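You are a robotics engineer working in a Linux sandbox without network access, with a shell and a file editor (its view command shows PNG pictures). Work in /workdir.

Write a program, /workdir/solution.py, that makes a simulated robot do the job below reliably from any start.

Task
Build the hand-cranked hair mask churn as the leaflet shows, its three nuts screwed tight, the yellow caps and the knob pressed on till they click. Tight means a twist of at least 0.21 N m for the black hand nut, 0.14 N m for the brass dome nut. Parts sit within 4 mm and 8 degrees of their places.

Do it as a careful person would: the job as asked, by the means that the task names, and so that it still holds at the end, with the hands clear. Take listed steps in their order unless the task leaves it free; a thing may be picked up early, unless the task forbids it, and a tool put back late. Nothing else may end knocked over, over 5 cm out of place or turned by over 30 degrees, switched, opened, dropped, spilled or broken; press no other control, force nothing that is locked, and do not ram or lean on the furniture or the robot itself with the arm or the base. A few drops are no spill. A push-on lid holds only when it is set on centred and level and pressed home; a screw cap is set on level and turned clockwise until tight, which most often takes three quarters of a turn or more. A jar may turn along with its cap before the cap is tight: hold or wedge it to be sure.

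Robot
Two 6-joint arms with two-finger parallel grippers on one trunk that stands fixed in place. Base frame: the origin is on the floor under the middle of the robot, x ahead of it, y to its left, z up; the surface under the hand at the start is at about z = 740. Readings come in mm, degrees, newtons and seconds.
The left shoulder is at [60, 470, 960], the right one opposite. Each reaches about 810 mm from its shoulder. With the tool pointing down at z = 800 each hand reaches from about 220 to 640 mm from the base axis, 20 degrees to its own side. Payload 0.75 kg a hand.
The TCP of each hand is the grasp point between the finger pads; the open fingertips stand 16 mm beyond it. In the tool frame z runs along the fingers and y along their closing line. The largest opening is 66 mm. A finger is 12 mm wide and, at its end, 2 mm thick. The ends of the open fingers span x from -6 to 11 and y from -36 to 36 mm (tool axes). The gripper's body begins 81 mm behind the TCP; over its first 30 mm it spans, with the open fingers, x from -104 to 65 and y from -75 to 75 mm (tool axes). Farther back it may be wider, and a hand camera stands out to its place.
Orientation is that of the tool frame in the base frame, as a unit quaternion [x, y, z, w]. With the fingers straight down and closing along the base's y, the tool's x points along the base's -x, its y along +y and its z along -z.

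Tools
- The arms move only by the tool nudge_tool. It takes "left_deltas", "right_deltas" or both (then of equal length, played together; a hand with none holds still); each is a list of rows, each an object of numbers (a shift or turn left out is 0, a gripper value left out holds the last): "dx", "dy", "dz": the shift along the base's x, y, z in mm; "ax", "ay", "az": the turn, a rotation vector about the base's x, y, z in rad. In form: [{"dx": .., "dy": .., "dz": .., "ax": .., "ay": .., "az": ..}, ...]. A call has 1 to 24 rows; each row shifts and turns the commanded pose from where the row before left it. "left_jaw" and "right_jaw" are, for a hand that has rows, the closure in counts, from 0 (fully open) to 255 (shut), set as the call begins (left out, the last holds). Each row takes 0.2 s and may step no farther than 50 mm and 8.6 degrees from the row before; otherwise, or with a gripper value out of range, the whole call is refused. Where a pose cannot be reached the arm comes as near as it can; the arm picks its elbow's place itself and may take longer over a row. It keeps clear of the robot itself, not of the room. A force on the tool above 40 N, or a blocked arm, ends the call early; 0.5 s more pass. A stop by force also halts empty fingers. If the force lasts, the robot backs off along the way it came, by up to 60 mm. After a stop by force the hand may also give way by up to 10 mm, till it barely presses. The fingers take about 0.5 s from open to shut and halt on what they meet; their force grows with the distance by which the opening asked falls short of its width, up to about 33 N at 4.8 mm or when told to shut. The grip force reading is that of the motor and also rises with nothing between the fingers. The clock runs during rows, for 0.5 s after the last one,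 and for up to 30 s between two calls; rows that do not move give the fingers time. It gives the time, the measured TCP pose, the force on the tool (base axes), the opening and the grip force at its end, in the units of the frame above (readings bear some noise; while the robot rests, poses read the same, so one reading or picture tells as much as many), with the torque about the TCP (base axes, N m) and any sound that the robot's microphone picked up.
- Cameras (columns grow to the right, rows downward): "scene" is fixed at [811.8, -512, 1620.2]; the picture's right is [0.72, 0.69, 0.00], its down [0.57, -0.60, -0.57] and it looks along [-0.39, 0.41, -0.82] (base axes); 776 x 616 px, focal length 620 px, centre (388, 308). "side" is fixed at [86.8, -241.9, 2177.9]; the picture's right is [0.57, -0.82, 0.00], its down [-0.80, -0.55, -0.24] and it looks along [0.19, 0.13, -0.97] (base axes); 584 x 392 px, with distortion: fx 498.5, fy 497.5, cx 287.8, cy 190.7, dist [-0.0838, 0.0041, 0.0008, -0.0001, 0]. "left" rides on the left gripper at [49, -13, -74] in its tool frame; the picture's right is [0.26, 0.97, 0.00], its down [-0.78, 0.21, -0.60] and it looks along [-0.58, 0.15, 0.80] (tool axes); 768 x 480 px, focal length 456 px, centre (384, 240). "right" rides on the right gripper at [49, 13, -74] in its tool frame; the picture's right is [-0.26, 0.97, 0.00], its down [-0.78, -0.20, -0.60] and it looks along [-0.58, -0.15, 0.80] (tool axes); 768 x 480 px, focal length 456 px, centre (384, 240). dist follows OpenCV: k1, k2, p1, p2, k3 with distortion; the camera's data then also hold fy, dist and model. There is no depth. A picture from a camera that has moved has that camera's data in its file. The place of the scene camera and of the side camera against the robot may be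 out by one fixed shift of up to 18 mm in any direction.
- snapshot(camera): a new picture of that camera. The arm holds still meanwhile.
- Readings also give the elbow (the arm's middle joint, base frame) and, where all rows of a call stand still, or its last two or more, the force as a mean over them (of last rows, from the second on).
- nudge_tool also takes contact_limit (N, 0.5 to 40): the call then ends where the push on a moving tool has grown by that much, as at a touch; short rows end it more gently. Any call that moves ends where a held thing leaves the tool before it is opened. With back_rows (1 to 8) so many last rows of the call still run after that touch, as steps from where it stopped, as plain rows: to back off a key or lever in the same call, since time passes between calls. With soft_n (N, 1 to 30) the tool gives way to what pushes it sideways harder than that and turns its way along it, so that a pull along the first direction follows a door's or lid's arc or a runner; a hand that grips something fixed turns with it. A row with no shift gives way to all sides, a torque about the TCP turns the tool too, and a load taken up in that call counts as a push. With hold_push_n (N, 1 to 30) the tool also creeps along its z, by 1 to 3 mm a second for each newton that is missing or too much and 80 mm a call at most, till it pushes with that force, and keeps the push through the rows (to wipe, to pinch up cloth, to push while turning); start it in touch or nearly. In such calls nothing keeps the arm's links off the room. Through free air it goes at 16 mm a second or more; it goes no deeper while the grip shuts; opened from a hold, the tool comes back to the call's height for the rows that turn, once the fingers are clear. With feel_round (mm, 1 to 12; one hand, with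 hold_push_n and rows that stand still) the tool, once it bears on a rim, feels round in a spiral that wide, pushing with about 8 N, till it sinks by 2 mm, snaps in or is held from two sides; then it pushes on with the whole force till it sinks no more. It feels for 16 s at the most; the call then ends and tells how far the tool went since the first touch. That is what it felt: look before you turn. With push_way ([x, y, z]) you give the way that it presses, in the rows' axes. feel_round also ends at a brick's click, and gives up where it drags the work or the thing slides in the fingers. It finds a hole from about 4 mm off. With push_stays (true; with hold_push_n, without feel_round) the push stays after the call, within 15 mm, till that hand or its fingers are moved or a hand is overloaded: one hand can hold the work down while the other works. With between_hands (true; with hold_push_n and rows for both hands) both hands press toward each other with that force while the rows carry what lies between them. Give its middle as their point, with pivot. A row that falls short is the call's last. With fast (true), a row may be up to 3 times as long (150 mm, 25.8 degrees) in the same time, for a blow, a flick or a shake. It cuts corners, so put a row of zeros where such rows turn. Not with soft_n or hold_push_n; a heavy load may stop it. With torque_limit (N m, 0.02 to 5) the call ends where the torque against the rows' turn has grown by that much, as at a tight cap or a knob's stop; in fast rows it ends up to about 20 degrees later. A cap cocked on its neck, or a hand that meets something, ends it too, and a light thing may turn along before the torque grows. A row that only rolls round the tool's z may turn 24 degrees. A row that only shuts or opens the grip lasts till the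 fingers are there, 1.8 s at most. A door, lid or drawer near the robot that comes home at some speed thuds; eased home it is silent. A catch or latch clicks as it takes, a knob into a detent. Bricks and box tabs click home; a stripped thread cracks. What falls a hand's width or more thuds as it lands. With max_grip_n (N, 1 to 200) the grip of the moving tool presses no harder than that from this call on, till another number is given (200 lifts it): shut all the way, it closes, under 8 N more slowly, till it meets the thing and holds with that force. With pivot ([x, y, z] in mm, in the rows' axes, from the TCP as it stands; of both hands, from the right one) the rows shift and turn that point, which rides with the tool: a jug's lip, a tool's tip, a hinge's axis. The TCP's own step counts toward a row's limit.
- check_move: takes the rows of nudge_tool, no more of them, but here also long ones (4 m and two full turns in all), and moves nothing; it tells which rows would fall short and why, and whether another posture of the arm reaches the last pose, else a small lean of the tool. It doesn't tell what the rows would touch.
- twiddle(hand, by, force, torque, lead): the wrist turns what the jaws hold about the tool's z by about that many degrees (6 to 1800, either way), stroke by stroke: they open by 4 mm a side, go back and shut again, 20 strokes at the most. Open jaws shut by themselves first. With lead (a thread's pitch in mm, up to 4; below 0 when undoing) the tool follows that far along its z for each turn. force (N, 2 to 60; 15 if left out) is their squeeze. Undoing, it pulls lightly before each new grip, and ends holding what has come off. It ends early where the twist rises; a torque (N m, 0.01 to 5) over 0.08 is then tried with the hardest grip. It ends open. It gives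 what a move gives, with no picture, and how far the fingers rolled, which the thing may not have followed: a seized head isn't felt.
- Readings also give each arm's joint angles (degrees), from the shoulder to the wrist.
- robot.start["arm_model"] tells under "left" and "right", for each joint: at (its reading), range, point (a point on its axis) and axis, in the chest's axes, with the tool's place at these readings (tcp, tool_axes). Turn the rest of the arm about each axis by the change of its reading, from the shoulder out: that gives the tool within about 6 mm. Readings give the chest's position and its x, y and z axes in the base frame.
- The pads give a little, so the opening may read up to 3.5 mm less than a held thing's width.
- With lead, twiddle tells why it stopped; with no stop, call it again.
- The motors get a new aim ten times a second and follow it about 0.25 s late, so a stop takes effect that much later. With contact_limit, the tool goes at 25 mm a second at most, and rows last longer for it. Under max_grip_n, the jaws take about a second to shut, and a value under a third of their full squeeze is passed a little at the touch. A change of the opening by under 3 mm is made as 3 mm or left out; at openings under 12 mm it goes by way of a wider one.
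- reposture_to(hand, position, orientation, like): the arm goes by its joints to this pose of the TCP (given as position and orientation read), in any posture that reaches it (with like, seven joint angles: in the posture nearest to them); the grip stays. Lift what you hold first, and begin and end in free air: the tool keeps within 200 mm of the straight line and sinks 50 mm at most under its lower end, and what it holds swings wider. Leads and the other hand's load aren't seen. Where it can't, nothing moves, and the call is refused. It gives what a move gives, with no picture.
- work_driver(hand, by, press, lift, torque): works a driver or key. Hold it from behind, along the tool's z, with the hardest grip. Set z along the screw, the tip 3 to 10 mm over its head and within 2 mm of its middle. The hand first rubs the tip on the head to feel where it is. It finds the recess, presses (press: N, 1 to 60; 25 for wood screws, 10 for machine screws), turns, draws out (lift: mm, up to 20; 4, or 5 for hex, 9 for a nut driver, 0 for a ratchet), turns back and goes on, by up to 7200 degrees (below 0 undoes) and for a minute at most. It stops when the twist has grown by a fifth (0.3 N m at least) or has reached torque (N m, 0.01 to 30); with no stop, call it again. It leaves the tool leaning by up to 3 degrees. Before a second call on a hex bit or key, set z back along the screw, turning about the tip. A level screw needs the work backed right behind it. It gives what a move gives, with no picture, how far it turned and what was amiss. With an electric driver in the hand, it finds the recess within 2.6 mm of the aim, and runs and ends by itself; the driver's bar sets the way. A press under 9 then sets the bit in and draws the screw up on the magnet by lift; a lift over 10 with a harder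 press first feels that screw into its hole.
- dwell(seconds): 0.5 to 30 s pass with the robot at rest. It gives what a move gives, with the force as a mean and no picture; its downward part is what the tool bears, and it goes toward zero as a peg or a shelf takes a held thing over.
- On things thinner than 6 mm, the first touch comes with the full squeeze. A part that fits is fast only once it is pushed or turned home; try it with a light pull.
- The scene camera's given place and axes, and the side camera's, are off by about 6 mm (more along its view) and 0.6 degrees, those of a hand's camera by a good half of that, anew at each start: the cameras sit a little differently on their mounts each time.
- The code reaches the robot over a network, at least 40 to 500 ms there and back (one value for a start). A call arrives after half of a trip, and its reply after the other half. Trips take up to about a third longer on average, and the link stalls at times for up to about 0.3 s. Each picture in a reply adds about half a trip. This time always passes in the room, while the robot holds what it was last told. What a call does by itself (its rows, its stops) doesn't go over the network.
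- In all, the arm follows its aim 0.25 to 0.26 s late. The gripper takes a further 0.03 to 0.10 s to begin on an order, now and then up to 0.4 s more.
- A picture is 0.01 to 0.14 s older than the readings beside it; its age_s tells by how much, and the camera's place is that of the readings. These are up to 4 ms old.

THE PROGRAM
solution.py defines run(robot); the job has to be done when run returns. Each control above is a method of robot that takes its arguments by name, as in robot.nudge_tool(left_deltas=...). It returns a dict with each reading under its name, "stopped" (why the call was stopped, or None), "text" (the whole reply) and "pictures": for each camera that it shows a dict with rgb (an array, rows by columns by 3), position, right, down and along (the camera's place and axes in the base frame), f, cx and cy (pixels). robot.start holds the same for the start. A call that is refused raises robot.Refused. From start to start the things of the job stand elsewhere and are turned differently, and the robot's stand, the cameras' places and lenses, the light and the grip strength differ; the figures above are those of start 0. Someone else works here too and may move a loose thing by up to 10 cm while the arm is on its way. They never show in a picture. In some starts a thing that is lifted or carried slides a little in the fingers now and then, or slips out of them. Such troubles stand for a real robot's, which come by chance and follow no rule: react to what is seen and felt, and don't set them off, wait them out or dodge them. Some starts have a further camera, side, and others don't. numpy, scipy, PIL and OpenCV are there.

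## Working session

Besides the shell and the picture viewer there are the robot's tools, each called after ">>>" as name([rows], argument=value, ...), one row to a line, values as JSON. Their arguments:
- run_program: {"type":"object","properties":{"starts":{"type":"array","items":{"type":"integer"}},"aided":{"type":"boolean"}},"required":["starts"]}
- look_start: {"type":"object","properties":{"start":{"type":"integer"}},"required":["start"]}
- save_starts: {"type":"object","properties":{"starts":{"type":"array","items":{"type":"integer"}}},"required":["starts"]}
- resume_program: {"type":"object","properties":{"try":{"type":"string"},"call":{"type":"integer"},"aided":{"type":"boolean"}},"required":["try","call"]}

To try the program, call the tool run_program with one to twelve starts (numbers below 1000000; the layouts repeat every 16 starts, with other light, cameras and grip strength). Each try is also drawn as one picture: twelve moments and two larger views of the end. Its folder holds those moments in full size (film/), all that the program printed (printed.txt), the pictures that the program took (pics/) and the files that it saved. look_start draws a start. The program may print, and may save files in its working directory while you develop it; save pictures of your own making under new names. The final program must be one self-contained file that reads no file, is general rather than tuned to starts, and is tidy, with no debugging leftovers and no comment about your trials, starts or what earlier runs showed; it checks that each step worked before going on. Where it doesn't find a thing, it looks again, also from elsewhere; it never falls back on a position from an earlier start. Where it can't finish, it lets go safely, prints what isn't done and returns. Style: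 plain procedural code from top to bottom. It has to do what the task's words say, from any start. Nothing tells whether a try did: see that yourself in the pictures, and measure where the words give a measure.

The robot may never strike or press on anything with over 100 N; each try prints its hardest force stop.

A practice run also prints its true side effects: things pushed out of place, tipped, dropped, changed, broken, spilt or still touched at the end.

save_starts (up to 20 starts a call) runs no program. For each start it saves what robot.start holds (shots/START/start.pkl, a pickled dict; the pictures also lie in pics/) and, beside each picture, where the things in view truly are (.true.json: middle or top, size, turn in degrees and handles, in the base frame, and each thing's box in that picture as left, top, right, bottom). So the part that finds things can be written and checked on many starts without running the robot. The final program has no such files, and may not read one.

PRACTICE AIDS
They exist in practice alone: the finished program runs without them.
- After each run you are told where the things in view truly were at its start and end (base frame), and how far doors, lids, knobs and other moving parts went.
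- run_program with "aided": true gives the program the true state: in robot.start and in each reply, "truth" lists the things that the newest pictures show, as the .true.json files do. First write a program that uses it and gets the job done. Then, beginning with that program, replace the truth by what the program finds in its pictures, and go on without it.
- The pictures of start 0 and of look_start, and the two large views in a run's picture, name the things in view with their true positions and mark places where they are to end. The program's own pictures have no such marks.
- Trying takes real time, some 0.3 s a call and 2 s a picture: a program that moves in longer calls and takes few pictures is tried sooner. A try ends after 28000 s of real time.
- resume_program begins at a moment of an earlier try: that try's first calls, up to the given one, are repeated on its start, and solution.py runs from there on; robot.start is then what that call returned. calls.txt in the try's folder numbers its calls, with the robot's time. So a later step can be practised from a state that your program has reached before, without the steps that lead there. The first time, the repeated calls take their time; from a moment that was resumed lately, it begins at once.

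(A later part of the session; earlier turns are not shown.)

```bash
cd /workdir; cat src/s7*.py
```

```text
# ---------------------------------------------------------------- planning

def block(low, high, step=11.):
    axes = [np.linspace(a, b, int((b - a) / step) + 2) for a, b in zip(low, high)]
    points = np.stack(np.meshgrid(*axes), -1).reshape(-1, 3)
    return points[((points == low) | (points == high)).any(1)]


def wireframe(corners, step):
    return np.vstack([np.linspace(a, b, int(norm(b - a) / step) + 2) for i, a in enumerate(corners) for b in corners[:i]])


def thinned(points, cell):
    return points[np.unique(np.round(points / cell), axis=0, return_index=True)[1]]


BODY = thinned(np.vstack([block([-24, -75, -115], [24, 75, -81]), block([-35, -35, -240], [35, 35, -81]),
                          block([-104, -28, -135], [-30, 28, -84]), block([24, -25, -98], [66, 25, -70])]), 8)
CLAW = np.vstack([FINGER, thinned(wireframe(FINGER, 2), 4), thinned(wireframe(KNUCKLE, 4), 8)])
MAP_CORNER, MAP_CELL = np.array([0., -800.]), 2.
MAP = np.stack(np.meshgrid(np.arange(450), np.arange(800), indexing='ij'), -1) * MAP_CELL + MAP_CORNER
# The ribs and pegs of the mat, on which parts are laid out.
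HOLDERS = kind('holders', 'mat', [solid(box(8, 58, u, 103), 0, 8) for u in (-90, 90)] +
               [solid(circle(4, u, v), 0, 30) for u, v in ((200, 28), (275, 28), (350, 48), (350, 113))])
# The front edge (x, z) of the shelf that carries the arms, and the balls round the hand (centre, radius) that have to clear it.
SHELF, GUARDS = (144, 834), np.array([[0, 38, -55, 81], [0, -38, -55, 81], [-144, 0, -110, 35], [0, 0, -118, 108]])
REACH = 588.
TILTS = np.r_[-170:-50:10, -50:90:5, 90:181:10]
PARK = {hand: pose(DOWN, [290, 400 * side, 1040]) for hand, side in SIDE.items()}
# Where a kind is gripped: x, y, height of the fingertips, how far they reach past its axis, width, step of the closing direction.
HOLDS = {'base': [(x, 0, z, 6, 8, 15) for x in (105, -105) for z in (40, 70, 95, 110.5)],
         'pot': [(0, y, 42, 10, 3, 15) for y in (52.5, -52.5)],
         'bar': [(x, 0, 22, 9, 6, 15) for x in (20, -20)],
         'paddle': [(0, 0, 62, 8, 12, 15)],
         'sleeve': [(0, 0, 58, 10, 20, 15)],
         'bridge': [(x, 0, -2, 6, 50, 180) for x in (-5, -15, 5, 15)],
         'nut': [(0, 0, z, 5, 29, 15) for z in (4, 6)],
         'collar': [(0, 0, z, 3, 24, 15) for z in (1, 3)],
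         'bush': [(0, 0, z, 3, 28, 15) for z in (7, 9)],
         'gear': [(0, 0, z, 4, 47, 36) for z in (2, 4)],
         'cap': [(0, 0, z, 5, 18, 15) for z in (2, 4)],
         'big gear': [(0, 0, 16, 8, 24, 15)],
         'crank': [(0, 0, z, 4, 32, 15) for z in (1, 3)],
         'knob': [(0, 0, 12, 6, 22, 15)],
         'dome nut': [(0, 0, z, 6, 24, 15) for z in (3, 6)]}
failed_grips = []


def grasps(name, tilts):
    """The tool's poses in a part's frame at which it can be gripped, and a cost for each. A tilt above 0 lowers the camera."""
    found, costs = [], []
    for x, y, low, past, _, step in HOLDS[name]:
        yaws = np.arange(0, 360, step) + 90 * (name == 'gear')
        tilt, yaw = (a.ravel() * DEG for a in np.meshgrid(tilts, yaws))
        R = rot_y(-tilt) @ DOWN
        rise, tall = past * np.abs(np.cos(tilt)) + 5 * np.abs(np.sin(tilt)), KINDS[name]['height']
        centre = np.outer(np.where((np.abs(tilt) > 100 * DEG) & (tall < 20), tall - rise - 1.5, low + rise), UP) + [0, y, 0]
        found.append(pose(rot_z(yaw), [x, 0, 0]) @ pose(R, centre - R @ [3 * ('nut' not in name), 0, 15.5 - past]))
        costs.append(np.abs(tilt / DEG - 12) / 30 + .5 * (low > HOLDS[name][0][2]) + np.abs(x - HOLDS[name][0][0]) / 30 * (name == 'bridge'))
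    return np.vstack(found), np.concatenate(costs)


def opening(name):
    return min(max(HOLDS[name][0][4] + 12, 18), 59)


def cells(points):
    index = np.round((points[..., :2] - MAP_CORNER) / MAP_CELL).astype(int)
    return np.clip(index[..., 0], 0, MAP.shape[0] - 1), np.clip(index[..., 1], 0, MAP.shape[1] - 1)


def heights(parts):
    """A map of the heights of the table, the leaflet, the wall and some parts."""
    if 'mat' not in things:
        return np.full(MAP.shape[:2], MAT + 122, np.float32)
    x, y = np.moveaxis(MAP - things['mat']['T'][:2, 3], -1, 0)
    H = np.where((x > 260) | (x < -230), TABLE + 50, floor(MAP))
    H = np.where((x > 195) & (np.abs(y) < 270), TABLE + 30 + 1.3 * (x - 195), H)
    H = np.float32(np.where(y < -622, 2000, np.where(MAP[..., 0] < SHELF[0] + 30, SHELF[1] + 30, H)))
    shapes = []
    for part in (*parts, dict(HOLDERS, T=things['mat']['T'])):
        for s in part['solids'] * (part['name'] != 'mat'):
            rim = s['rod'] if 'rod' in s else [np.r_[p, z] for p in s['outline']['p'][::2] for z in (s['z0'], s['z1'])]
            points = apply(part['T'], np.array(rim))
            shapes.append((points[:, 2].max(), points, 'rod' in s or any(hole.get('r', 0) > 30 for hole in s['holes'])))
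    drawn = np.zeros_like(H)
    for top, points, hollow in sorted(shapes, key=lambda shape: shape[0]):
        hull = cv2.convexHull(np.int32((points[:, 1::-1] - MAP_CORNER[::-1]) / MAP_CELL * 16))
        if hollow:
            cv2.polylines(drawn, [hull], True, top, 1, shift=4)
        else:
            cv2.fillConvexPoly(drawn, hull, top, shift=4)
    return np.maximum(H, drawn)


def grown(H, margin):
    size = 2 * round(margin / MAP_CELL) + 1
    return cv2.dilate(H, cv2.getStructuringElement(cv2.MORPH_ELLIPSE, (size, size)))


def headroom(H, T, points):
    """For each pose, how far the lowest of some points that ride with it lies above a map of heights."""
    W = apply(T, points)
    return (W[..., 2] - H[cells(W)]).min(-1)


def strain(hand, T, reach=REACH):
    """How awkward tool poses are for an arm; infinite where it cannot take them."""
    q = joints_for(hand, T) / DEG
    wrist = norm(apply(inverse(arms[hand]['stand']) @ T, [0, 0, -HAND]) - SHOULDER[hand])
    clear = (norm(np.maximum(apply(T, GUARDS[:, :3])[..., ::2] - SHELF, 0)) > GUARDS[:, 3]).all(-1)
    able = (clear & (wrist < reach) & (wrist > 230) & (q[..., 1] < 67) & (q[..., 2] < 160) & (np.abs(q[..., 3]) < 115) &
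            (q[..., 4] > 14) & (q[..., 4] < 118) & (np.abs(q[..., 5]) < 162) & (T[..., 2, 2] < -.05))
    cost = ((np.maximum(wrist - 535, 0) / 35) ** 2 + (q[..., 3] / 70) ** 2 + (q[..., 5] / 110) ** 2 +
            (np.maximum(45 - q[..., 4], 0) / 20) ** 2)
    return np.where(able, cost, np.inf)


def grip_costs(hand, T, part, others, rise):
    """What it costs to grip a part among others with the tool at each of the poses T, and to go up from there by rise."""
    _, first, same = np.unique(np.round(T.reshape(-1, 16) @ np.sqrt(np.arange(16)), 5), return_index=True, return_inverse=True)
    T = T[first]
    cost = np.maximum(strain(hand, T), strain(hand, shifted(T, UP * rise), REACH + 8) - 1.5)
    for failed in failed_grips:
        cost += 3 * (norm(T[:, :3, 3] - failed[:3, 3]) < 25) * ((T[:, :3, :3] * failed[:3, :3]).sum((1, 2)) > 2.7)
    able = np.flatnonzero(np.isfinite(cost))
    fingers = np.vstack(finger_corners(CLAW, opening(part['name'])))
    around, every = heights(others), heights([*others, part])
    for H, points, least, penalty in ((grown(every, 2), fingers, 0, np.inf), (grown(every, 8), BODY, 5, np.inf),
                                      (grown(around, 5), fingers, -.1, 1.), (grown(around, 16), BODY, 14, .7)):
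        for batch in np.array_split(able, len(able) // 400 + 1):
            cost[batch] += np.where(headroom(H, T[batch], points) < least, penalty, 0)
        able = able[np.isfinite(cost[able])]
    return cost[same]


def apart(key):
    return [part for name, part in things.items() if name != key]


def turned(T, period):
    """The poses that look like T for a part with this period."""
    return T @ pose(rot_z(np.arange(0, 360, period or 15) * DEG), np.zeros(3))


def plan_grip(key, start, goals, rise, tilts=TILTS):
    """The cost, hand and grasp that best take a part from its pose start to one of some goals, and that goal."""
    part, best = things[key], (np.inf,)
    G, own = grasps(part['name'], tilts)
    for hand in SIDE:
        cost = own + grip_costs(hand, start @ G, dict(part, T=start), apart(key), 50)
        able = np.flatnonzero(np.isfinite(cost))
        if len(able):
            T = (goals[:, None] @ G[able]).reshape(-1, 4, 4)
            total = cost[able] + 1.5 * grip_costs(hand, T, dict(part, T=goals[0]), apart(key), rise).reshape(len(goals), -1)
            i, j = np.unravel_index(total.argmin(), total.shape)
            best = min(best, (total[i, j], hand, G[able[j]], goals[i]), key=lambda plan: plan[0])
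    return best


def outer_points(hand, width=0):
    """Points on the outside of a hand, opened at least to a width, and of what it holds, in the tool's frame."""
    arm = arms[hand]
    points = [BODY, *finger_corners(CLAW[::3], max(arm['width'], width))]
    if arm['held']:
        points.append(apply(arm['grip'], thinned(np.vstack([things[arm['held']]['skin'] * [1, k, 1] for k in (1, .6, .2)]), 4)))
    return np.vstack(points)


def ways(hand, start, end):
    """The ways between two poses, the shortest first: how far they rise at either end, and the poses that they pass between."""
    found = []
    for up, down in np.ndindex(7, 7):
        ends = [shifted(start, UP * up * 25), shifted(end, UP * down * 25)]
        top = max(T[2, 3] for T in ends)
        near = [shifted(T, 120 * unit((SHOULDER[hand] - T[:3, 3]) * [1, 1, 0]) + UP * (top - T[2, 3])) for T in ends]
        able = np.isfinite(strain(hand, np.array(ends + near), REACH + 9)) | [up == 0, down == 0, False, False]
        found += [(up + down + cost, up, down, [ends[0], *detour, ends[1]]) for cost, detour, usable in (
            (0, [], True), (4, near[:1], able[2]), (4, near[1:], able[3]), (5, [shifted(PARK[hand], [70, -200 * SIDE[hand], 0])], True),
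            (7, near, able[2] and able[3])) if usable and able[0] and able[1]]
    return [way[1:] for way in sorted(found, key=lambda way: way[0])]


def clearest_way(hand, T, points):
    """The shortest way to a pose on which some points of a hand keep well clear of everything, or else the clearest way."""
    tops, choice = heights(apart(arms[hand]['held'])), ways(hand, arms[hand]['T'], T)
    for margin in (14, 6):
        H, best = grown(tops, margin), (0, None)
        for way in choice:
            q = joints_for(hand, np.array(way[2]))
            samples = np.vstack([np.linspace(a, b, int(np.abs(b - a).max() / (2.5 * DEG)) + 2) for a, b in zip(q, q[1:])])
            room = headroom(H, np.array([tool_at(hand, sample) for sample in samples]), points).min()
            if room > 16:
                return way
            best = max(best, (room, way), key=lambda found: found[0])
        if best[1]:
            return best[1]
    raise Trouble(f'the {hand} hand has no clear way')


def travel(hand, T, jaw=None):
    """Takes a hand, with what it holds, to a pose: straight up, across where that clears everything, and straight down."""
    held = arms[hand]['held']
    up, down, poses = clearest_way(hand, T, outer_points(hand, jaw or 0))
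    if up:
        go(hand, poses[0], pace=20)
    follow({hand: joints_for(hand, np.array(poses[1:]))}, pace=24 if held else 36, rest=1, jaw=None if held else jaw)
    if down:
        follow({hand: [joints_for(hand, poses[-1]), *straight(hand, poses[-1], T)]}, pace=20, rest=1)


def park(hand):
    if norm(arms[hand]['T'][:3, 3] - PARK[hand][:3, 3]) > 15:
        travel(hand, PARK[hand])


def other(hand):
    return 'left' if hand == 'right' else 'right'


def sighting(hand, point, yaw, distance, least):
    """The pose, leaning by least degrees or what the reach asks, from which a hand's camera sees a point from about a distance."""
    outwards = unit(np.r_[point[:2] - SHOULDER[hand][:2], 0])
    R = np.array([turn(np.cross(outwards, UP) * tilt * DEG) for tilt in range(least, 60, 5)]) @ rot_z(-SIDE[hand] * yaw * DEG) @ DOWN
    H = grown(heights(list(things.values())), 14)
    for more in (0, 30, 60):
        T = pose(R, point - R @ apply(MOUNT[hand], (distance + more) * unit(np.array([0, -.2, 1]))))
        able = np.flatnonzero((strain(hand, T) < 4) & (headroom(H, T, outer_points(hand, 66)) > 16))
        if len(able):
            return T[able[0]]
    return None


def vantage(hand, near, point, radius):
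    """The pose, close to near and turned like it if it can be, from which a hand's camera best sees what lies round a point."""
    arm, H = arms[hand], grown(heights(apart(arms[hand]['held'])), 14)
    rays = unit(np.array([(u, v, 1) for u in (0, -.2, .2, -.4, .4) for v in (-.1, -.25)]))
    distances = np.repeat(np.arange(110, 260, 20.) + radius, len(rays))
    tipping = np.cross(unit(np.r_[point[:2] - SHOULDER[hand][:2], 0]), UP)
    for yaw, tip in sorted(((yaw, tip) for yaw in range(-90, 91, 30) for tip in range(-30, 31, 15)), key=lambda a: np.hypot(a[0], 1.5 * a[1])):
        R = turn(tipping * tip * DEG) @ rot_z(yaw * DEG) @ near[:3, :3]
        T = pose(R, point - apply(arm['mount'], np.tile(rays, (8, 1)) * distances[:, None]) @ R.T)
        able = np.flatnonzero((headroom(H, T, outer_points(hand, 66 * (not arm['held']))) > 16) & np.isfinite(strain(hand, T)))
        if len(able):
            break
    else:
        raise Trouble(f'the {hand} hand has no place to look from')
    ring = point + np.c_[circle(radius)['p'][::3], np.ones(len(circle(radius)['p'][::3]))]
    view = dict(T=arm['mount'], tool=np.eye(4), f=456, centre=np.array([384, 240]), image=np.zeros((480, 768)))
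    mask_fingers(view, arm['width'] if arm['held'] else 66)
    costs = []
    for i in able:
        shown, eye = in_picture(view, project(view, apply(inverse(T[i]), ring))), apply(T[i], arm['mount'][:3, 3])
        for key, part in things.items():
            back = inverse(T[i] @ arm['grip'] if key == arm['held'] else part['T'])
            if key == arm['held'] or (part.get('seat') is not None and norm(middle(part) - point) < 150):
                shown &= ~hidden(part['solids'], apply(back, ring), apply(back, eye))
        below = in_picture(view, project(view, apply(inverse(T[i]), [[*point[:2], max(point[2] - 50, MAT)]])))[0]
        costs.append(distances[i] + 250 * (1 - shown.mean()) - 70 * below + 3 * (i % len(rays)) + .5 * norm(T[i, :3, 3] - near[:3, 3]))
    return T[able[np.argmin(costs)]]
```

```bash
cd /workdir; cat src/s8*.py src/s9*.py
```

```text
# ---------------------------------------------------------------- looking round

# Points to look at, for the left hand and mirrored for the right, each with the tool's yaw in degrees.
SURVEY = ((330, 430, 15), (330, 270, 15), (330, 100, 15), (450, 20, -20), (500, 0, 100), (560, 120, 50), (570, 280, 15),
          (570, 440, 15), (440, 360, -50), (430, 230, 110))


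def views_of(hand, sights, distance, least=0):
    views = []
    for point, yaw in sights:
        T = sighting(hand, point, yaw, distance, least)
        if T is not None:
            travel(hand, T, jaw=66)
            views.append(look(hand))
    return views


def table_sights(hand, yaw_by=0):
    return [(np.array([x, y * SIDE[hand], MAT]), yaw + yaw_by) for x, y, yaw in SURVEY]


def survey():
    """Looks the table over with both hands, calibrates them and finds the parts."""
    views = []
    for hand in SIDE:
        park(hand)
    for hand in SIDE:
        own = views_of(hand, table_sights(hand), 320)
        park(hand)
        measure_mount(hand, own)
        for view in own:
            aim_view(view)
            mask_fingers(view, 66)
        measure_cast(hand, own)
        views += own
    things['mat'] = find_mat(views)
    for names in (('base', 'bridge'), ('pot', 'bar', 'big gear', 'sleeve'), ('knob', 'bush', 'cap', 'dome nut', 'nut', 'gear')):
        find_all(views, names)
        calibrate(views, [part for part in things.values() if lean(part['T']) < DEG], (6, 5, 4, 3, 2, 2, 1.5))
    find_all(views, ('crank', 'paddle', 'collar'))
    for hand, arm in arms.items():
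        arm['T'] = tool_at(hand, arm['q'])
    for key in [name + ' 2' * k for name, part in KINDS.items() for k in range(part['count'])]:
        if key not in things:
            search(key, things['mat']['T'][:3, 3])
    things['base']['seat'] = np.eye(4)


def rounds_of_views(point):
    """Ever more views: first round a point, then of the whole table, then of the whole table from other sides."""
    ring = [(point + [x, y, 0], yaw) for x, y, yaw in ((0, 0, 15), (-70, 0, 60), (0, 70, -30), (70, 0, 40), (0, -70, 0))]
    views = []
    for sights in ([ring, ring], map(table_sights, SIDE), [table_sights(hand, 35) for hand in SIDE]):
        for hand, own in zip(SIDE, sights):
            views += views_of(hand, [sight for sight in own if sight[0][1] * SIDE[hand] > -110], 290)
            park(hand)
        yield views


def search(key, near):
    """Finds a loose part anew; one that was placed on the churn and shows nowhere else is taken to be there still."""
    part = KINDS[key.removesuffix(' 2')]
    for views in rounds_of_views(np.r_[near[:2], MAT]):
        found = find(views, part, apart(key))
        if found and found[0]['score'] > .42:
            things[key] = found[0]
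            return
    if things.get(key, {}).get('placed'):
        things[key]['lost'] = False
        return
    raise Trouble(f'the {key} is nowhere to be seen')


def search_churn():
    """Finds the base anew, with all that is built on it."""
    T, loose = things['base']['T'], [part for key, part in things.items() if key not in built()]
    for views in rounds_of_views(T[:3, 3]):
        for guess in find(views, KINDS['base'], loose, within=norm(GRID - T[:2, 3]) < 150):
            start = at(*guess['T'][:2, 3], MAT, heading(T) + wrap(heading(guess['T']) - heading(T), np.pi)) @ inverse(T)
            motion, share, _, _ = fit(best_views(views, middle(guess), 4), [things[key] for key in built()], T[:3, 3],
                                      [5, 5, .5, .002, .002, .05], loose, start, (12, *CLOSE))
            if share > .4:
                move_churn(motion)
                things['base']['lost'] = False
                return
    raise Trouble('the churn is nowhere to be seen')


# ---------------------------------------------------------------- handling

CLOSE = (9, 7, 5, 3, 2, 1.5)
# How far the parts that are free to move in their seats may have shifted and turned there.
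PLAY = {'bar': [1.5, 1.5, .1, .003, .003, .04], 'paddle': [1, 1, .1, .012, .012, .05], 'gear': [.7, .7, .1, .01, .01, .07],
        'cap': [.7, .7, .1, .01, .01, .01], 'big gear': [.4, .4, .1, .01, .01, .07], 'crank': [.6, .6, .4, .025, .025, .06],
        'knob': [1.5, 1.5, 1, .03, .03, .01]}


def built():
    return [key for key, part in things.items() if part.get('seat') is not None]


def seated(key, seat):
    """The pose of a part in the middle of a seat, turned as it is. The crank's arm weighs it down to one side."""
    place = things['base']['T'] @ seat
    sag = 0 if key != 'crank' else 3 if 'dome nut' in built() else 7
    droop = twist(np.array([0, 0, 0, 0, sag * DEG, 0]), np.array([12, 0, 0]))
    return place @ at(0, 0, 0, heading(inverse(place) @ things[key]['T'])) @ droop


def snap(key):
    things[key]['T'] = seated(key, things[key]['seat'])


def move_churn(motion):
    for key, part in things.items():
        if key in built() or part.get('placed'):
            things[key] = moved(part, motion)


def check_churn(view, again=False):
    """Fits the firm parts of the churn, as one, to a view; again means that a view from close by was fitted just before."""
    T = things['base']['T']
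    if not again:
        move_churn(at(*T[:2, 3], MAT, heading(T)) @ inverse(T))
    firm = [key for key in built() if things[key]['name'] not in PLAY]
    tries = [([.5, .5, .5, .001, .001, .002], CLOSE[2:])] if again else [([1.5, 1.5, 1.2, .003, .003, .007], CLOSE),
                                                                         ([7, 7, 1.2, .003, .003, .04], (30, 22, 16, 12, *CLOSE))]
    for spread, reaches in tries:
        motion, share, count, _ = fit([view], [things[key] for key in firm], view['tool'][:3, 3], spread,
                                      [part for key, part in things.items() if key not in firm], reaches=reaches)
        if count > 25 and share > .42:
            move_churn(motion)
            return True
    return False


def need_churn(view):
    if not check_churn(view):
        things['base']['lost'] = True
        raise Trouble('the churn is not where it was')


def check_part(views, key, spread, lifts=(0,), spins=()):
    """Fits one part to close views, also trying it higher up by lifts and turned by spins; tells whether it is about where it was."""
    part, others = things[key], apart(key)
    guesses = [part] + [glide(views, moved(part, at(0, 0, lift)), others, 2 * spread[0])[1] for lift in lifts]
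    guesses += [dict(part, T=part['T'] @ at(0, 0, 0, spin * DEG)) for spin in spins]
    fits = [refined(views, guess, others, spread, CLOSE) for guess in guesses]
    best = max(fits, key=lambda guess: guess['share'] + .03 * (guess is fits[0]))
    if best['share'] > .35:
        things[key] = best
    return best['share'] > .35


def check_play(view, key):
    """Fits a built part to a view if it is free to move in its seat; the crank may have swung round far."""
    name = things[key]['name']
    if name == 'crank':
        snap(key)
    if name in PLAY:
        check_part([view], key, PLAY[name], spins=range(-36, 37, 6) if name == 'crank' else ())


def check_ends(key):
    """Looks from close by, and from several sides, which end of a cap-like part has the hole."""
    point, reversal = middle(things[key]), 0
    hand = 'left' if point[1] > 0 else 'right'
    park(other(hand))
    for yaw in (15, 75, -45, 135):
        for view in views_of(hand, [(point, yaw)] if abs(reversal) < .12 else [], 170):
            if check_part([view], key, [3, 3, .7, .05, .05, .05]):
                reversal += wrong_way_round([view], things[key], apart(key))
    things[key] = dict(turned_over(things[key]) if reversal > 0 else things[key], unsure=False)


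def check_grip(view):
    """Fits the held part to a view of its hand; it may have slid down between the pads, swung or spun."""
    arm = arms[view['hand']]
    part, own, pads = things[arm['held']], [dict(view, T=arm['mount'])], np.array([3., 0, 10])
    down, axis = -view['tool'][2, :3] * [1, 0, 1], arm['grip'][:3, 2]
    spins = (-.2, -.1, 0, .1, .2) if part['period'] else (0,)
    slips = [(slide, 0, 0) for slide in np.arange(-3, min(25, part['height']), 3)]
    slips += [(slide, swing, spin) for slide in (-2, 3) for swing in np.linspace(-.3, .3, 7) for spin in spins]
    motion, share, count, _ = fit(own, [dict(part, T=arm['grip'])], pads, [1.5, .5, 1.2, .01, .02, .03], reaches=CLOSE[1:])
    best = share * count / (count + 10), motion @ arm['grip']
    for slide, swing, spin in slips:
        grip = twist(np.r_[slide * down, spin * axis + [0, swing, 0]], pads) @ arm['grip']
        motion, share, count, _ = fit(own, [dict(part, T=grip)], pads, [3, .5, 2.5, .01, .05, .06], reaches=(18, 13, *CLOSE))
        best = max(best, (share * count / (count + 10) - .045 - .004 * abs(slide), motion @ grip), key=lambda guess: guess[0])
    motion, share, _, _ = fit(own, [dict(part, T=best[1])], pads, [1, .5, 1, .01, .015, .02], reaches=CLOSE[2:])
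    if share > .4:
        arm['grip'] = motion @ best[1]
    part['T'] = view['tool'] @ arm['grip']
    return share > .4


def close_in(hand, T, width):
    """Brings the fingers, opened to a width, down round what is to be gripped with the tool at T."""
    if norm((T - arms[hand]['T'])[:3, 3]) > 12:
        travel(hand, shifted(T, UP * 22), jaw=width)
    line_up(hand, shifted(T, UP * 9), -UP, np.zeros(3), 1.8, 1)
    nudge(hand, UP * (T[2, 3] - arms[hand]['T'][2, 3]), pace=4)


def pick(key, hand, grasp):
    arm, part = arms[hand], things[key]
    park(other(hand))
    failed_grips.append(part['T'] @ grasp)
    travel(hand, vantage(hand, part['T'] @ grasp, middle(part), part['size']), jaw=66)
    give = .01 + .04 * (lean(part['T']) > DEG)
    view = look(hand)
    part['lost'] = True
    if not check_part([view], key, [3, 3, .7, give, give, .05]):
        raise Trouble(f'the {key} is not where it was')
    if wrong_way_round([view], things[key], apart(key)) > .08:
        things[key] = dict(turned_over(things[key]), lost=False)
        raise Trouble(f'the {key} lies the other way round')
    close_in(hand, things[key]['T'] @ grasp, opening(part['name']))
    set_jaw(hand, 0, max_grip_n=200)
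    if abs(arm['width'] + 1 - HOLDS[part['name']][0][4]) > 3.2:
        raise Trouble(f'the {key} is not between the fingers')
    grip = inverse(arm['T']) @ things[key]['T']
    arm.update(held=key, grip=shifted(grip, [0, -apply(grip, grasp[:3, 3])[1], 0]))
    things[key].update(lost=False, home=things[key]['T'])
    failed_grips.pop()
    nudge(hand, UP * 40, pace=8)


def approach(goal):
    """The side from which a part comes to a goal: along its own axis if that is upright, else from above."""
    return goal[:3, 2] if lean(goal) < 20 * DEG else UP


def height(hand, goal):
    """How far the held part is above a goal."""
    return (held_pose(hand) - goal)[:3, 3] @ approach(goal)


def fitting_points(part):
    """The points of a part that have to meet their goal."""
    return np.array([(-105, 0, 0), (105, 0, 0)] if part['name'] == 'bridge' else [(0, 0, 0)])


def aside(hand, goal):
    points = fitting_points(things[arms[hand]['held']])
    return norm(np.cross(apply(held_pose(hand), points) - apply(goal, points), approach(goal))).max()


def lower(hand, goal, level):
    """Lowers the held part to a level above its goal, step by step while it follows; tells whether it got there."""
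    start = arms[hand]['T']
    top = aimed = height(hand, goal)
    while (before := height(hand, goal)) > level + 1.5 and aside(hand, goal) < 6:
        aimed = min(aimed - 2.5, max(level, before - 10))
        go(hand, shifted(start, approach(goal) * (aimed - top)), pace=3.5, rest=1, touching=True)
        if height(hand, goal) > max(aimed + (5 if arms[hand]['force'][2] > 4 else 9), before - 1.5):
            break
    return height(hand, goal) < level + 2.5 and aside(hand, goal) < 6


def hover(hand, goal, level):
    """Lines the held part up at a level above its goal."""
    grip = arms[hand]['grip']
    points = apply(grip, fitting_points(things[arms[hand]['held']]))
    line_up(hand, shifted(goal, level * approach(goal)) @ inverse(grip), -approach(goal), points, .9, 2)


def let_go(hand):
    """Eases the push off and opens the fingers a little."""
    arm = arms[hand]
    nudge(hand, np.zeros(3))
    for _ in range(5):
        if arm['force'][2] > 6:
            send({hand: [row([0, 0, (arm['force'][2] - 3) / 2.2])]})
    key, arm['held'] = arm['held'], None
    things[key]['T'] = held_pose(hand)
    set_jaw(hand, opening(things[key]['name']))


def free_spots(part, R, hands):
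    """The pose, turned by R, in which a part is best set down, handy for some hands and with room round it; none if there is no room."""
    H = heights([other for other in things.values() if other is not part])
    level = (H == floor(MAP)) & on_table(MAP)
    room = np.maximum(*(cv2.distanceTransform(np.uint8(level & (H == z)), cv2.DIST_L2, 3) for z in (MAT, TABLE))) * MAP_CELL
    roomy = room > norm((part['skin'] - part['middle']) @ R[:2].T).max() + 5
    if part['name'] == 'bridge' or not roomy.any():
        return []
    around = cv2.distanceTransform(np.uint8(H <= MAT + 1), cv2.DIST_L2, 3) * MAP_CELL
    remote = np.max([norm(MAP - SHOULDER[hand][:2]) for hand in hands], 0)
    cost = (np.maximum(np.abs(remote - 420), 40) + np.maximum(310 - MAP[..., 0], 0) - 1.5 * np.minimum(around, 45) +
            .05 * norm(MAP - middle(part)[:2]) + (H == TABLE) * (15 if R[2, 2] > .5 else 150))
    return [settled(part, R, MAP[roomy][cost[roomy].argmin()])['T']]


def set_down(hand, goal):
    """Stands the held part on the table."""
    key = arms[hand]['held']
    travel(hand, shifted(goal, 25 * UP) @ inverse(arms[hand]['grip']))
    check_grip(look(hand))
    hover(hand, goal, 9)
    lower(hand, goal, -1)
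    let_go(hand)
    things[key] = settled(things[key], goal[:3, :3], middle(things[key]))


def halts(part, T):
    """The poses in which a part that lies at T may be laid down on its way: upright, or on its side if it is not upright yet.

    The bridge can only be turned round on its ribs.
    """
    if part['name'] == 'bridge':
        return [turned(T, 180)[1:]]
    ways = [rot_z(yaw * DEG) for yaw in range(0, part['period'] or 90, 90)]
    if lean(T) > 40 * DEG and 90 in part['rests']:
        ways += [rot_z(yaw * DEG) @ rot_y(90 * DEG) @ rot_z(45 * DEG) for yaw in range(0, 360, 90)]
    return [turned(spot, 360 if part['period'] > 45 else part['period'])
            for hands in (SIDE, ['left' if T[1, 3] > 0 else 'right']) for R in ways for spot in free_spots(part, R, hands)]


def plan_fetch(key, start, goals, rise, tilts, most=2):
    """The cheapest way to take a part from start to one of some goals, with at most so many halts: its cost and its legs."""
    direct = plan_grip(key, start, goals, rise, tilts)
    best = direct[0], [direct]
    if most and direct[0] > 6:
        firsts = sorted((plan_grip(key, start, halt, 30) for halt in halts(things[key], start)), key=lambda leg: leg[0])
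        for further in range(most):
            for first in firsts:
                if first[0] + 4 + 12 * further < best[0]:
                    cost, legs = plan_fetch(key, first[3], goals, rise, tilts, further)
                    best = min(best, (first[0] + 3 + cost, [first, *legs]), key=lambda plan: plan[0])
    return best
# ---------------------------------------------------------------- moving the churn within reach

STUD_TOPS, AXLE_TOP = [(-105, 0, 120), (105, 0, 120)], (-45, 0, 171)


def stretch(T, points, hands):
    """For poses of the base, the longest way from the nearest shoulder to the wrist of an upright hand over one of some points."""
    wrists = apply(T, np.array(points) + [0, 0, HAND + 20])
    return np.min([norm(wrists - SHOULDER[hand]) for hand in hands], 0).max(-1)


def between(A, B, share):
    return twist(share * untwist(B @ inverse(A), A[:3, 3]), A[:3, 3]) @ A


def base_site(points, hands):
    """The pose to which the base can be slid, clear of the loose parts, that brings some of its points best within reach."""
    T = things['base']['T']
    H = grown(heights([part for key, part in things.items() if key not in built()]), 6)
    if 'bridge' not in built():
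        H = np.maximum(H, heights([dict(things['bridge'], solids=[solid(box(130, 82), 0, 8)])]))
    blocked = ((H > MAT + 1) | (floor(MAP) < MAT)) & (np.abs((MAP - T[:2, 3]) @ T[:2, :2]) > [127, 67]).any(-1)
    sole = thinned(block([-125, -65, 0], [125, 65, 0], 9), 1)
    askew = wrap(heading(T) - heading(things['mat']['T']), np.pi)
    turns = [0, -askew / 2, -askew, -askew - 10 * DEG, -askew + 10 * DEG]
    moves = np.stack(np.meshgrid(np.arange(-120, 41, 4.), np.arange(-300, 301, 4.), turns), -1).reshape(-1, 3)

    def along(moves, t):
        return pose(rot_z(heading(T) + t * moves[:, 2]), T[:3, 3] + t * moves * [1, 1, 0])

    ends = along(moves, 1)
    far = np.max([np.minimum(*(stretch(ends, [top], [hand]) for top in STUD_TOPS)) for hand in SIDE], 0)
    cost = np.maximum(stretch(ends, points, hands), 562) + .2 * np.maximum(far - 650, 0)
    moves = moves[np.argsort(cost + .03 * norm(moves[:, :2]) + 40 * np.abs(askew + moves[:, 2]))]
    for batch in np.array_split(moves, len(moves) // 500):
        for t in np.linspace(1, 0, 12, endpoint=False):
            batch = batch[~blocked[cells(apply(along(batch, t), sole))].any(1)]
        if len(batch):
            return along(batch, 1)[0]
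    return T


def plan_slide(goal):
    """What it costs to slide the base to a goal, and for each hand the part and the grasp: a stud, or the nut on it."""
    start, total, grips = things['base']['T'], 0, {}
    for hand, side in SIDE.items():
        stud = max(apply(start, STUD_TOPS), key=lambda point: side * point[1])
        key = next((key for key in ('nut', 'nut 2') if key in built() and norm(middle(things[key]) - stud) < 20), 'base')
        G, own = grasps(things[key]['name'], np.arange(-10, 51, 5))
        T = things[key]['T'] @ G
        cost = own + np.where(norm(T[:, :2, 3] - stud[:2]) < 30, 0, np.inf) + grip_costs(hand, T, things[key], apart(key), 40)
        move_churn(goal @ inverse(start))
        cost += grip_costs(hand, things[key]['T'] @ G, things[key], apart(key), 40)
        move_churn(start @ inverse(goal))
        total += cost.min() / 4
        grips[hand] = key, G[cost.argmin()]
    return total, grips


def carry_base(stages):
    """Lifts the base, which both hands hold, just off the mat, takes it through stages of motions, and sets it down."""
    tools, lag = {hand: arms[hand]['T'] for hand in SIDE}, dict(left=4 * UP, right=4 * UP)
    for motions in stages:
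        for _ in range(3):
            aims = {hand: shifted(motions @ tools[hand], 6 * UP) for hand in SIDE}
            through = follow({hand: joints_for(hand, shifted(aims[hand], lag[hand])) for hand in SIDE}, rest=2, touching=True, may_stop=True)
            miss = {hand: (aims[hand][-1] - arms[hand]['T'])[:3, 3] for hand in SIDE}
            if not through or max(map(norm, miss.values())) < 3:
                break
            motions, lag = motions[-1:], {hand: lag[hand] + .7 * miss[hand] for hand in SIDE}
    ends = {hand: shifted(arms[hand]['T'], UP * (tools[hand] - arms[hand]['T'])[2, 3]) for hand in SIDE}
    follow({hand: [joints_for(hand, ends[hand])] for hand in SIDE}, pace=3, rest=1, may_stop=True)
    return tools


def slide_base(goal):
    """Moves the base to a goal with both hands."""
    cost, grips = plan_slide(goal)
    if cost == np.inf:
        raise Trouble('the base cannot be gripped')
    park('right')
    for hand, (key, grasp) in grips.items():
        T = things[key]['T'] @ grasp
        travel(hand, vantage(hand, T, T[:3, 3], 20), jaw=66)
        need_churn(look(hand))
        close_in(hand, things[key]['T'] @ grasp, opening(things[key]['name']))
    send({hand: [row([0])] for hand in SIDE}, jaw=0, max_grip_n=200)
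    if any(abs(arms[hand]['width'] + 1 - HOLDS[things[key]['name']][0][4]) > 3.2 for hand, (key, _) in grips.items()):
        raise Trouble('the base is not between the fingers')
    start = things['base']['T']
    count = int(norm(apply(goal, STUD_TOPS) - apply(start, STUD_TOPS)).max() / 6) + 2
    motions = np.array([between(start, goal, k / count) @ inverse(start) for k in range(count + 1)])
    tools = carry_base([motions[:1], motions[1:]])
    was, now = (np.array([T[:3, 3] * [1, 1, 0] for T in poses]) for poses in (tools.values(), [arms[hand]['T'] for hand in SIDE]))
    angle = np.arctan2(*(now[0] - now[1])[1::-1]) - np.arctan2(*(was[0] - was[1])[1::-1])
    move_churn(twist(np.r_[(now - was).mean(0), UP * angle], was.mean(0)))
    for hand, (key, _) in grips.items():
        set_jaw(hand, opening(things[key]['name']) + 6)
    for hand in SIDE:
        T = arms[hand]['T']
        travel(hand, vantage(hand, T, T[:3, 3], 20), jaw=66)
        check_churn(look(hand))
```

```bash
cd /workdir; cat src/sa*.py src/sb*.py
```

```text
# ---------------------------------------------------------------- building

# The leaflet's steps: the kind of part, its seat on the base (x, y, z, yaw in degrees), the kind of part that it goes on,
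# and how far above its seat it meets that.
STEPS = (('pot', (25, 0, 18, 0), 'base', 5), ('bar', (25, 0, 21.7, 0), 'base', 66),
         ('paddle', (5, 0, 34, 0), 'bar', 28), ('paddle', (45, 0, 34, 0), 'bar', 28),
         ('sleeve', (-105, 0, 18, 0), 'base', 102), ('sleeve', (105, 0, 18, 0), 'base', 102),
         ('bridge', (0, 0, 100, 0), 'base', 37),
         ('nut', (105, 0, 108, 0), 'base', 12), ('nut', (-105, 0, 108, 0), 'base', 12),
         ('collar', (-45, 0, 108, 0), 'base', 63), ('bush', (5, 0, 101.5, 0), 'paddle', 33), ('bush', (45, 0, 101.5, 0), 'paddle', 33),
         ('gear', (5, 0, 116, 90), 'paddle', 21), ('gear', (45, 0, 116, 0), 'paddle', 21),
         ('cap', (5, 0, 129, 0), 'paddle', 8), ('cap', (45, 0, 129, 0), 'paddle', 8),
         ('big gear', (-45, 0, 116, 0), 'base', 55), ('crank', (-45, 0, 150, 90), 'big gear', 21),
         ('dome nut', (-45, 0, 162, 0), 'base', 9), ('knob', (-45, 45, 159, 0), 'crank', 17))
# How far above their seats squares or teeth meet, and the steps in degrees by which the part is turned there till it drops in.
TURNS = {'gear': (13, 6), 'big gear': (12, 4), 'crank': (10, 4)}
# The twist to which nuts are tightened, how far above their seats their threads begin, and how far the wrist swings to either side.
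TIGHT, THREAD, SWING = {'nut': .3, 'dome nut': .22}, 7, 150 * DEG
# The light grip with which nuts are run down, and the twist at which they count as snug.
RUNNING = {'nut': (12, .12), 'dome nut': (19, .1)}


def nearest_built(name, seat):
    return min((key for key in built() if things[key]['name'] == name), key=lambda key: norm((things[key]['seat'] - seat)[:3, 3]))


def goal_on(host, seat):
    """Where a seat is, going by where the part is that carries it."""
    return things[host]['T'] @ inverse(things[host]['seat']) @ seat


def plan_step(name, seat, rise):
    """The cheapest way to bring a loose part of a kind to a seat: its cost, its legs and the part's key."""
    goals = turned(things['base']['T'] @ seat, KINDS[name]['period'])
    tilts = np.zeros(1) if name in TIGHT else np.arange(-50, 51, 5)
    plans = [(*plan_fetch(key, part['T'], goals, rise, tilts), key) for key, part in things.items()
             if part['name'] == name and key not in built()]
    return min(plans, key=lambda plan: plan[0])


def bring_within_reach(name, seat, rise):
    """Slides the base towards one arm where that makes a step much easier; gives the plan for the step."""
    start, plan, gain = things['base']['T'], plan_step(name, seat, rise), 1.5 if name in TIGHT else 4.5
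    best = plan[0] - gain, None
    for hand in SIDE if max(leg[0] for leg in plan[1]) > gain + 1 else ():
        site = base_site([seat[:3, 3] + 10 * UP], [hand])
        if norm(apply(site, STUD_TOPS) - apply(start, STUD_TOPS)).max() > 8 and (cost := plan_slide(site)[0]) < best[0]:
            move_churn(site @ inverse(start))
            best = min(best, (cost + plan_step(name, seat, rise)[0], site), key=lambda way: way[0])
            move_churn(start @ inverse(site))
    if best[1] is None:
        return plan
    slide_base(best[1])
    return plan_step(name, seat, rise)


def centre_base():
    """Slides the base to where both arms reach it best."""
    points = [AXLE_TOP, *STUD_TOPS]
    site, now = base_site(points, SIDE), stretch(things['base']['T'], points, SIDE)
    if now > 575 and stretch(site, points, SIDE) < now - 4:
        slide_base(site)


def fetch(name, seat, rise):
    """Takes up a loose part of a kind; gives the hand, and the seat turned as the part is to come on it."""
    for key in [key for key, part in things.items() if part['name'] == name and part.get('unsure')]:
        check_ends(key)
    cost, legs, key = bring_within_reach(name, seat, rise)
    if cost == np.inf:
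        raise Trouble(f'no hand can bring the {key} to its place')
    for leg in legs:
        _, hand, grasp, goal = leg
        pick(key, hand, grasp)
        if leg is not legs[-1]:
            set_down(hand, goal)
    return hand, inverse(things['base']['T']) @ goal


def watch(hand):
    """Lets the free hand look at the churn and the held part, and takes the churn to lie against that part as it shows."""
    key, helper = arms[hand]['held'], other(hand)
    stud = max(apply(things['base']['T'], STUD_TOPS), key=lambda point: point[1] * SIDE[helper])
    for view in views_of(helper, [(stud, 80)], 210, 25):
        if check_churn(view):
            seen = refined([view], things[key], apart(key), [3, 3, 3, .02, .02, .02], CLOSE)
            if seen['share'] > .4:
                move_churn(things[key]['T'] @ inverse(seen['T']))


def aim(hand, host, seat, entry):
    """Looks at the host and the held part, and lines that up just above where they meet; gives the goal."""
    arm, goal = arms[hand], goal_on(host, seat)
    blind = arm['held'] == 'bridge'
    if not blind:
        travel(hand, vantage(hand, goal @ at(0, 0, entry + 20) @ inverse(arm['grip']), apply(goal, [0, 0, entry]), 15))
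        view = look(hand)
        check_grip(view)
        need_churn(view)
        check_play(view, host)
    travel(hand, goal_on(host, seat) @ at(0, 0, entry + 24) @ inverse(arm['grip']))
    for _ in range(5):
        hover(hand, goal_on(host, seat), entry + 8)
        view = look(hand)
        if not check_grip(view):
            raise Trouble(f'it is unclear how the {arm["held"]} lies in the fingers')
        if blind:
            watch(hand)
        else:
            check_churn(view, again=True)
        goal = goal_on(host, seat)
        if aside(hand, goal) < .9 and height(hand, goal) > entry + 2 and lean(inverse(goal) @ held_pose(hand)) < 1.5 * DEG:
            break
    return goal


def shift_to(hand, goal, within):
    """Moves the held part, with what it draws along, close to a goal."""
    for _ in range(5):
        if aside(hand, goal) > within:
            go(hand, goal @ inverse(arms[hand]['grip']), rest=1)


def rub(hand, goal, rim):
    """Lowers the held part past the level of a rim while the waist and the wrist, which stick least, lead it round in circles."""
    t = np.linspace(0, 1, 24)[:, None]
    line = pose(goal[:3, :3], apply(goal, UP * ((1 - t) * max(height(hand, goal), rim) + t * (rim - 4))))
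    circles = np.sqrt(4 * t * (1 - t)) * np.cos(t * [25, 0, 0, 0, 25, 17] - [0, 0, 0, 0, np.pi / 2, 0]) * [.2, 0, 0, 0, .5, .5] * DEG
    follow({hand: joints_for(hand, line @ inverse(arms[hand]['grip'])) + circles}, touching=True)


def enter(hand, goal, rim, level):
    """Lowers the held part past a rim to a level, and rubs it round if it stays on that rim; tells whether it got there."""
    if not lower(hand, goal, level):
        rub(hand, goal, rim)
    return lower(hand, goal, level)


def mesh(hand, goal, place):
    """Lowers a part with a square or teeth, turning it to and fro till it drops in, and then turns it as its place is turned."""
    arm = arms[hand]
    level, step = TURNS[things[arm['held']]['name']]
    lower(hand, goal, level + 3)
    if arm['held'] != 'big gear':
        enter(hand, goal, level, level - 6)
    for count in (1, -1, 2, -2, 3, -3, 0):
        if lower(hand, goal, level - 6):
            break
        nudge(hand, UP * 4)
        go(hand, goal @ at(0, 0, level - 1, count * step * DEG) @ inverse(arm['grip']), touching=True)
    if not lower(hand, goal, level - 6) or not lower(hand, goal, .5):
        return False
    turn_to(hand, place)
    return True


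def turn_to(hand, place):
    """Turns the held part about its axis, with the gears that it drives, as its place is turned."""
    askew = wrap(heading(place) - heading(held_pose(hand)))
    if abs(askew) > 3 * DEG:
        go(hand, held_pose(hand) @ at(0, 0, 0, askew) @ inverse(arms[hand]['grip']), touching=True)


def press(hand):
    """Presses the held part home; tells whether it clicked."""
    T = arms[hand]['T']
    sounds.clear()
    for force in (24, 33, 48, 62):
        bear(hand, T, force)
        if any('snap' in sound or 'click' in sound for sound in sounds):
            return True
    return False


def seat_bridge(hand, goal):
    """Brings the bridge, which is over the paddles, onto both studs and presses it down, since it jams there when tilted."""
    lower(hand, goal, 25)
    rub(hand, goal, 20)
    lower(hand, goal, .5)
    if height(hand, goal) < 8:
        bear(hand, arms[hand]['T'], 24)
    return height(hand, goal) < 2


def settle(hand, goal, seat, entry):
    """Brings the held part from above its goal into its seat, a nut onto its thread; tells whether it got there."""
    name, place = things[arms[hand]['held']]['name'], things['base']['T'] @ seat
    end = THREAD if name in TIGHT else .5
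    if not enter(hand, goal, entry, max(entry - 6, end)):
        return False
    if name in TURNS:
        return mesh(hand, goal, place)
    if name == 'bridge':
        return seat_bridge(hand, goal)
    if name == 'bush':
        lower(hand, place, 9.5)
        shift_to(hand, place @ at(0, 0, 9.5), .9)
        return enter(hand, place, 6.5, end)
    if not lower(hand, goal, end) or name in ('cap', 'knob') and not press(hand):
        return False
    if name in ('bar', 'paddle', 'knob'):
        shift_to(hand, place @ at(0, 0, -1.5 if name == 'knob' else 1.5), 1.1)
    if name in TIGHT:
        bear(hand, arms[hand]['T'], 3)
        roll(hand, SWING, torque_limit=.15)
    return True


def clearance(key, seat):
    """How far a part is above a seat."""
    return (inverse(things['base']['T'] @ seat) @ things[key]['T'])[2, 3]


def over_nut(hand, key):
    """The upright pose in which a hand, with its wrist swung back, grips a nut."""
    T = pose(DOWN, things[key]['T'][:3, 3] + 20 * UP)
    return T @ at(0, 0, 0, -SWING - joints_for(hand, T)[5])


def tighten(hand, key, seat):
    """Turns a nut that sits on its thread with a light grip, stroke by stroke, till it is snug, and then tight with a hard grip."""
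    arm, name = arms[hand], things[key]['name']
    width, snug, tight = HOLDS[name][0][4] + 9, False, False
    for _ in range(24):
        things[key]['T'] = seated(key, seat) @ at(0, 0, np.clip(clearance(key, seat), 0, THREAD + 1))
        if norm((over_nut(hand, key) - arm['T'])[:3, 3] / [3.5, 3.5, 10]) > 1:
            travel(hand, shifted(over_nut(hand, key), UP * 22), jaw=width)
        roll(hand, -SWING)
        view = look(hand)
        need_churn(view)
        if not check_part([view], key, [1, 1, 1.5, .005, .005, .15], (0, -2.5, 2.5)):
            things[key]['lost'] = True
            raise Trouble(f'the {key} is not on its thread')
        miss = (over_nut(hand, key) - arm['T'])[:3, 3]
        if norm(miss[:2]) > 2.2 or abs(miss[2]) > 2.7 or lean(arm['T']) < 178 * DEG:
            close_in(hand, over_nut(hand, key), width)
        set_jaw(hand, 0, max_grip_n=200 if snug else RUNNING[name][0])
        if snug:
            tight = arm['width'] > width - 12 and not roll(hand, arm['q'][5] + 35 * DEG, pace=1.5, torque_limit=TIGHT[name])
        nearly = clearance(key, seat) < .5
        snug = not snug and not roll(hand, 0 if nearly else SWING, pace=10 if nearly else 16, torque_limit=RUNNING[name][1])
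        set_jaw(hand, width)
        if tight:
            return
    raise Trouble(f'the {key} does not get tight')


def verify(hand, key, seat):
    """Looks, from several sides if need be, whether a part that was let go sits in its seat, and enters it as built."""
    near, seen = arms[hand]['T'], None
    for spin in (0, -35, 35):
        things[key].update(T=seated(key, seat), seat=None)
        part = things[key]
        travel(hand, vantage(hand, twist(np.r_[0, 0, 0, UP * spin * DEG], middle(part)) @ near, middle(part), min(part['size'], 40)), jaw=66)
        view = look(hand)
        part['seat'] = seat
        check_churn(view)
        if check_part([view], key, [2, 2, 1.5, .015, .015, .06], (0, -2.5, 3, 6)) and things[key]['share'] > .45:
            seen = things[key]['T']
            off = inverse(seated(key, seat)) @ seen
            if off[2, 3] < 3 and norm(off[:2, 3]) < 4 and lean(off) < 6 * DEG:
                snap(key)
                for movable in {key, 'crank'} & {*built()}:
                    check_play(view, movable)
                return
    things[key].update(lost=seen is None, seat=None)
    if seen is not None:
        things[key].update(T=seen, placed=things[key]['placed'] if part['name'] in TIGHT else None)
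    raise Trouble(f'the {key} does not sit in its place')


def put_on(name, seat, host, entry):
    """Fetches a part and leaves it in its seat; gives the hand, the part's key and the seat turned as the part is."""
    hand, seat = fetch(name, seat, entry + 25)
    key = arms[hand]['held']
    for x, y in ((0, 0), (0, 0), (1.2, 0), (-1.2, 0), (0, 1.2), (0, -1.2)):
        goal = aim(hand, host, seat @ at(x, y, 0), entry) @ at(-x, -y, 0)
        if settle(hand, goal, seat, entry):
            let_go(hand)
            return hand, key, seat
        nudge(hand, UP * (entry + 15 - height(hand, goal)), pace=8)
    raise Trouble(f'the {key} does not go into its place')


def install(name, place, host_name, entry):
    """Does one step of the leaflet; a part that was placed in an earlier attempt is only tightened and looked at."""
    seat = at(*place[:3], place[3] * DEG)
    host = nearest_built(host_name, seat)
    started = [part['placed'] for key, part in things.items() if part.get('placed') and key not in built()]
    hand, key, seat = started[0] if started else put_on(name, seat, host, entry)
    things[key]['placed'] = hand, key, seat
    park(other(hand))
    if name in TIGHT:
        tighten(hand, key, seat)
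    verify(hand, key, seat)
    if name == 'bush':
        snap(host)


def plan_halt(hand):
    """A free place on the table where a hand can lay down what it holds, or else the place that it came from."""
    arm = arms[hand]
    part = things[arm['held']]
    upright = [turned(spot, 0) for spot in free_spots(part, np.eye(3), [hand])]
    goals = upright if lean(held_pose(hand)) < 40 * DEG else halts(part, held_pose(hand))
    goals = np.vstack([*goals, [part['home']]])
    costs = grip_costs(hand, goals @ inverse(arm['grip']), dict(part, T=goals[0]), apart(arm['held']), 30)
    return goals[np.r_[costs[:-1], 100].argmin()]


def free_hands():
    """Stands what is held on the table, and takes both hands clear."""
    for hand, arm in arms.items():
        if arm['held']:
            set_down(hand, plan_halt(hand))
        elif arm['width'] < 60:
            set_jaw(hand, min(arm['width'] + 14, 66))
        park(hand)


def recover():
    """Frees both hands, and finds anew what is not known to be where it was."""
    if things.get('base', {}).get('lost'):
        search_churn()
    free_hands()
    for key in [key for key, part in things.items() if part.get('lost')]:
        search(key, middle(things[key]))
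# ---------------------------------------------------------------- the job

ATTEMPTS = 6


def persist(action, *arguments):
    """Tries an action again, after putting things right, when it does not work out."""
    for attempt in range(ATTEMPTS):
        try:
            if attempt:
                recover()
            return action(*arguments)
        except Exception as trouble:
            print(f'Trouble: {trouble}.')
            reason = trouble
    raise reason


def run(robot):
    global link
    link = robot
    start_arms()
    left = list(STEPS)
    try:
        persist(survey)
        persist(centre_base)
        while left:
            persist(install, *left[0])
            del left[0]
    except Exception as trouble:
        print(f'Giving up, since {trouble}. Not built on: {", ".join(step[0] for step in left)}.')
    for _ in range(3):
        try:
            free_hands()
            break
        except Exception as trouble:
            print(f'Trouble: {trouble}.')
    if not left:
        print('The churn is built.')
```

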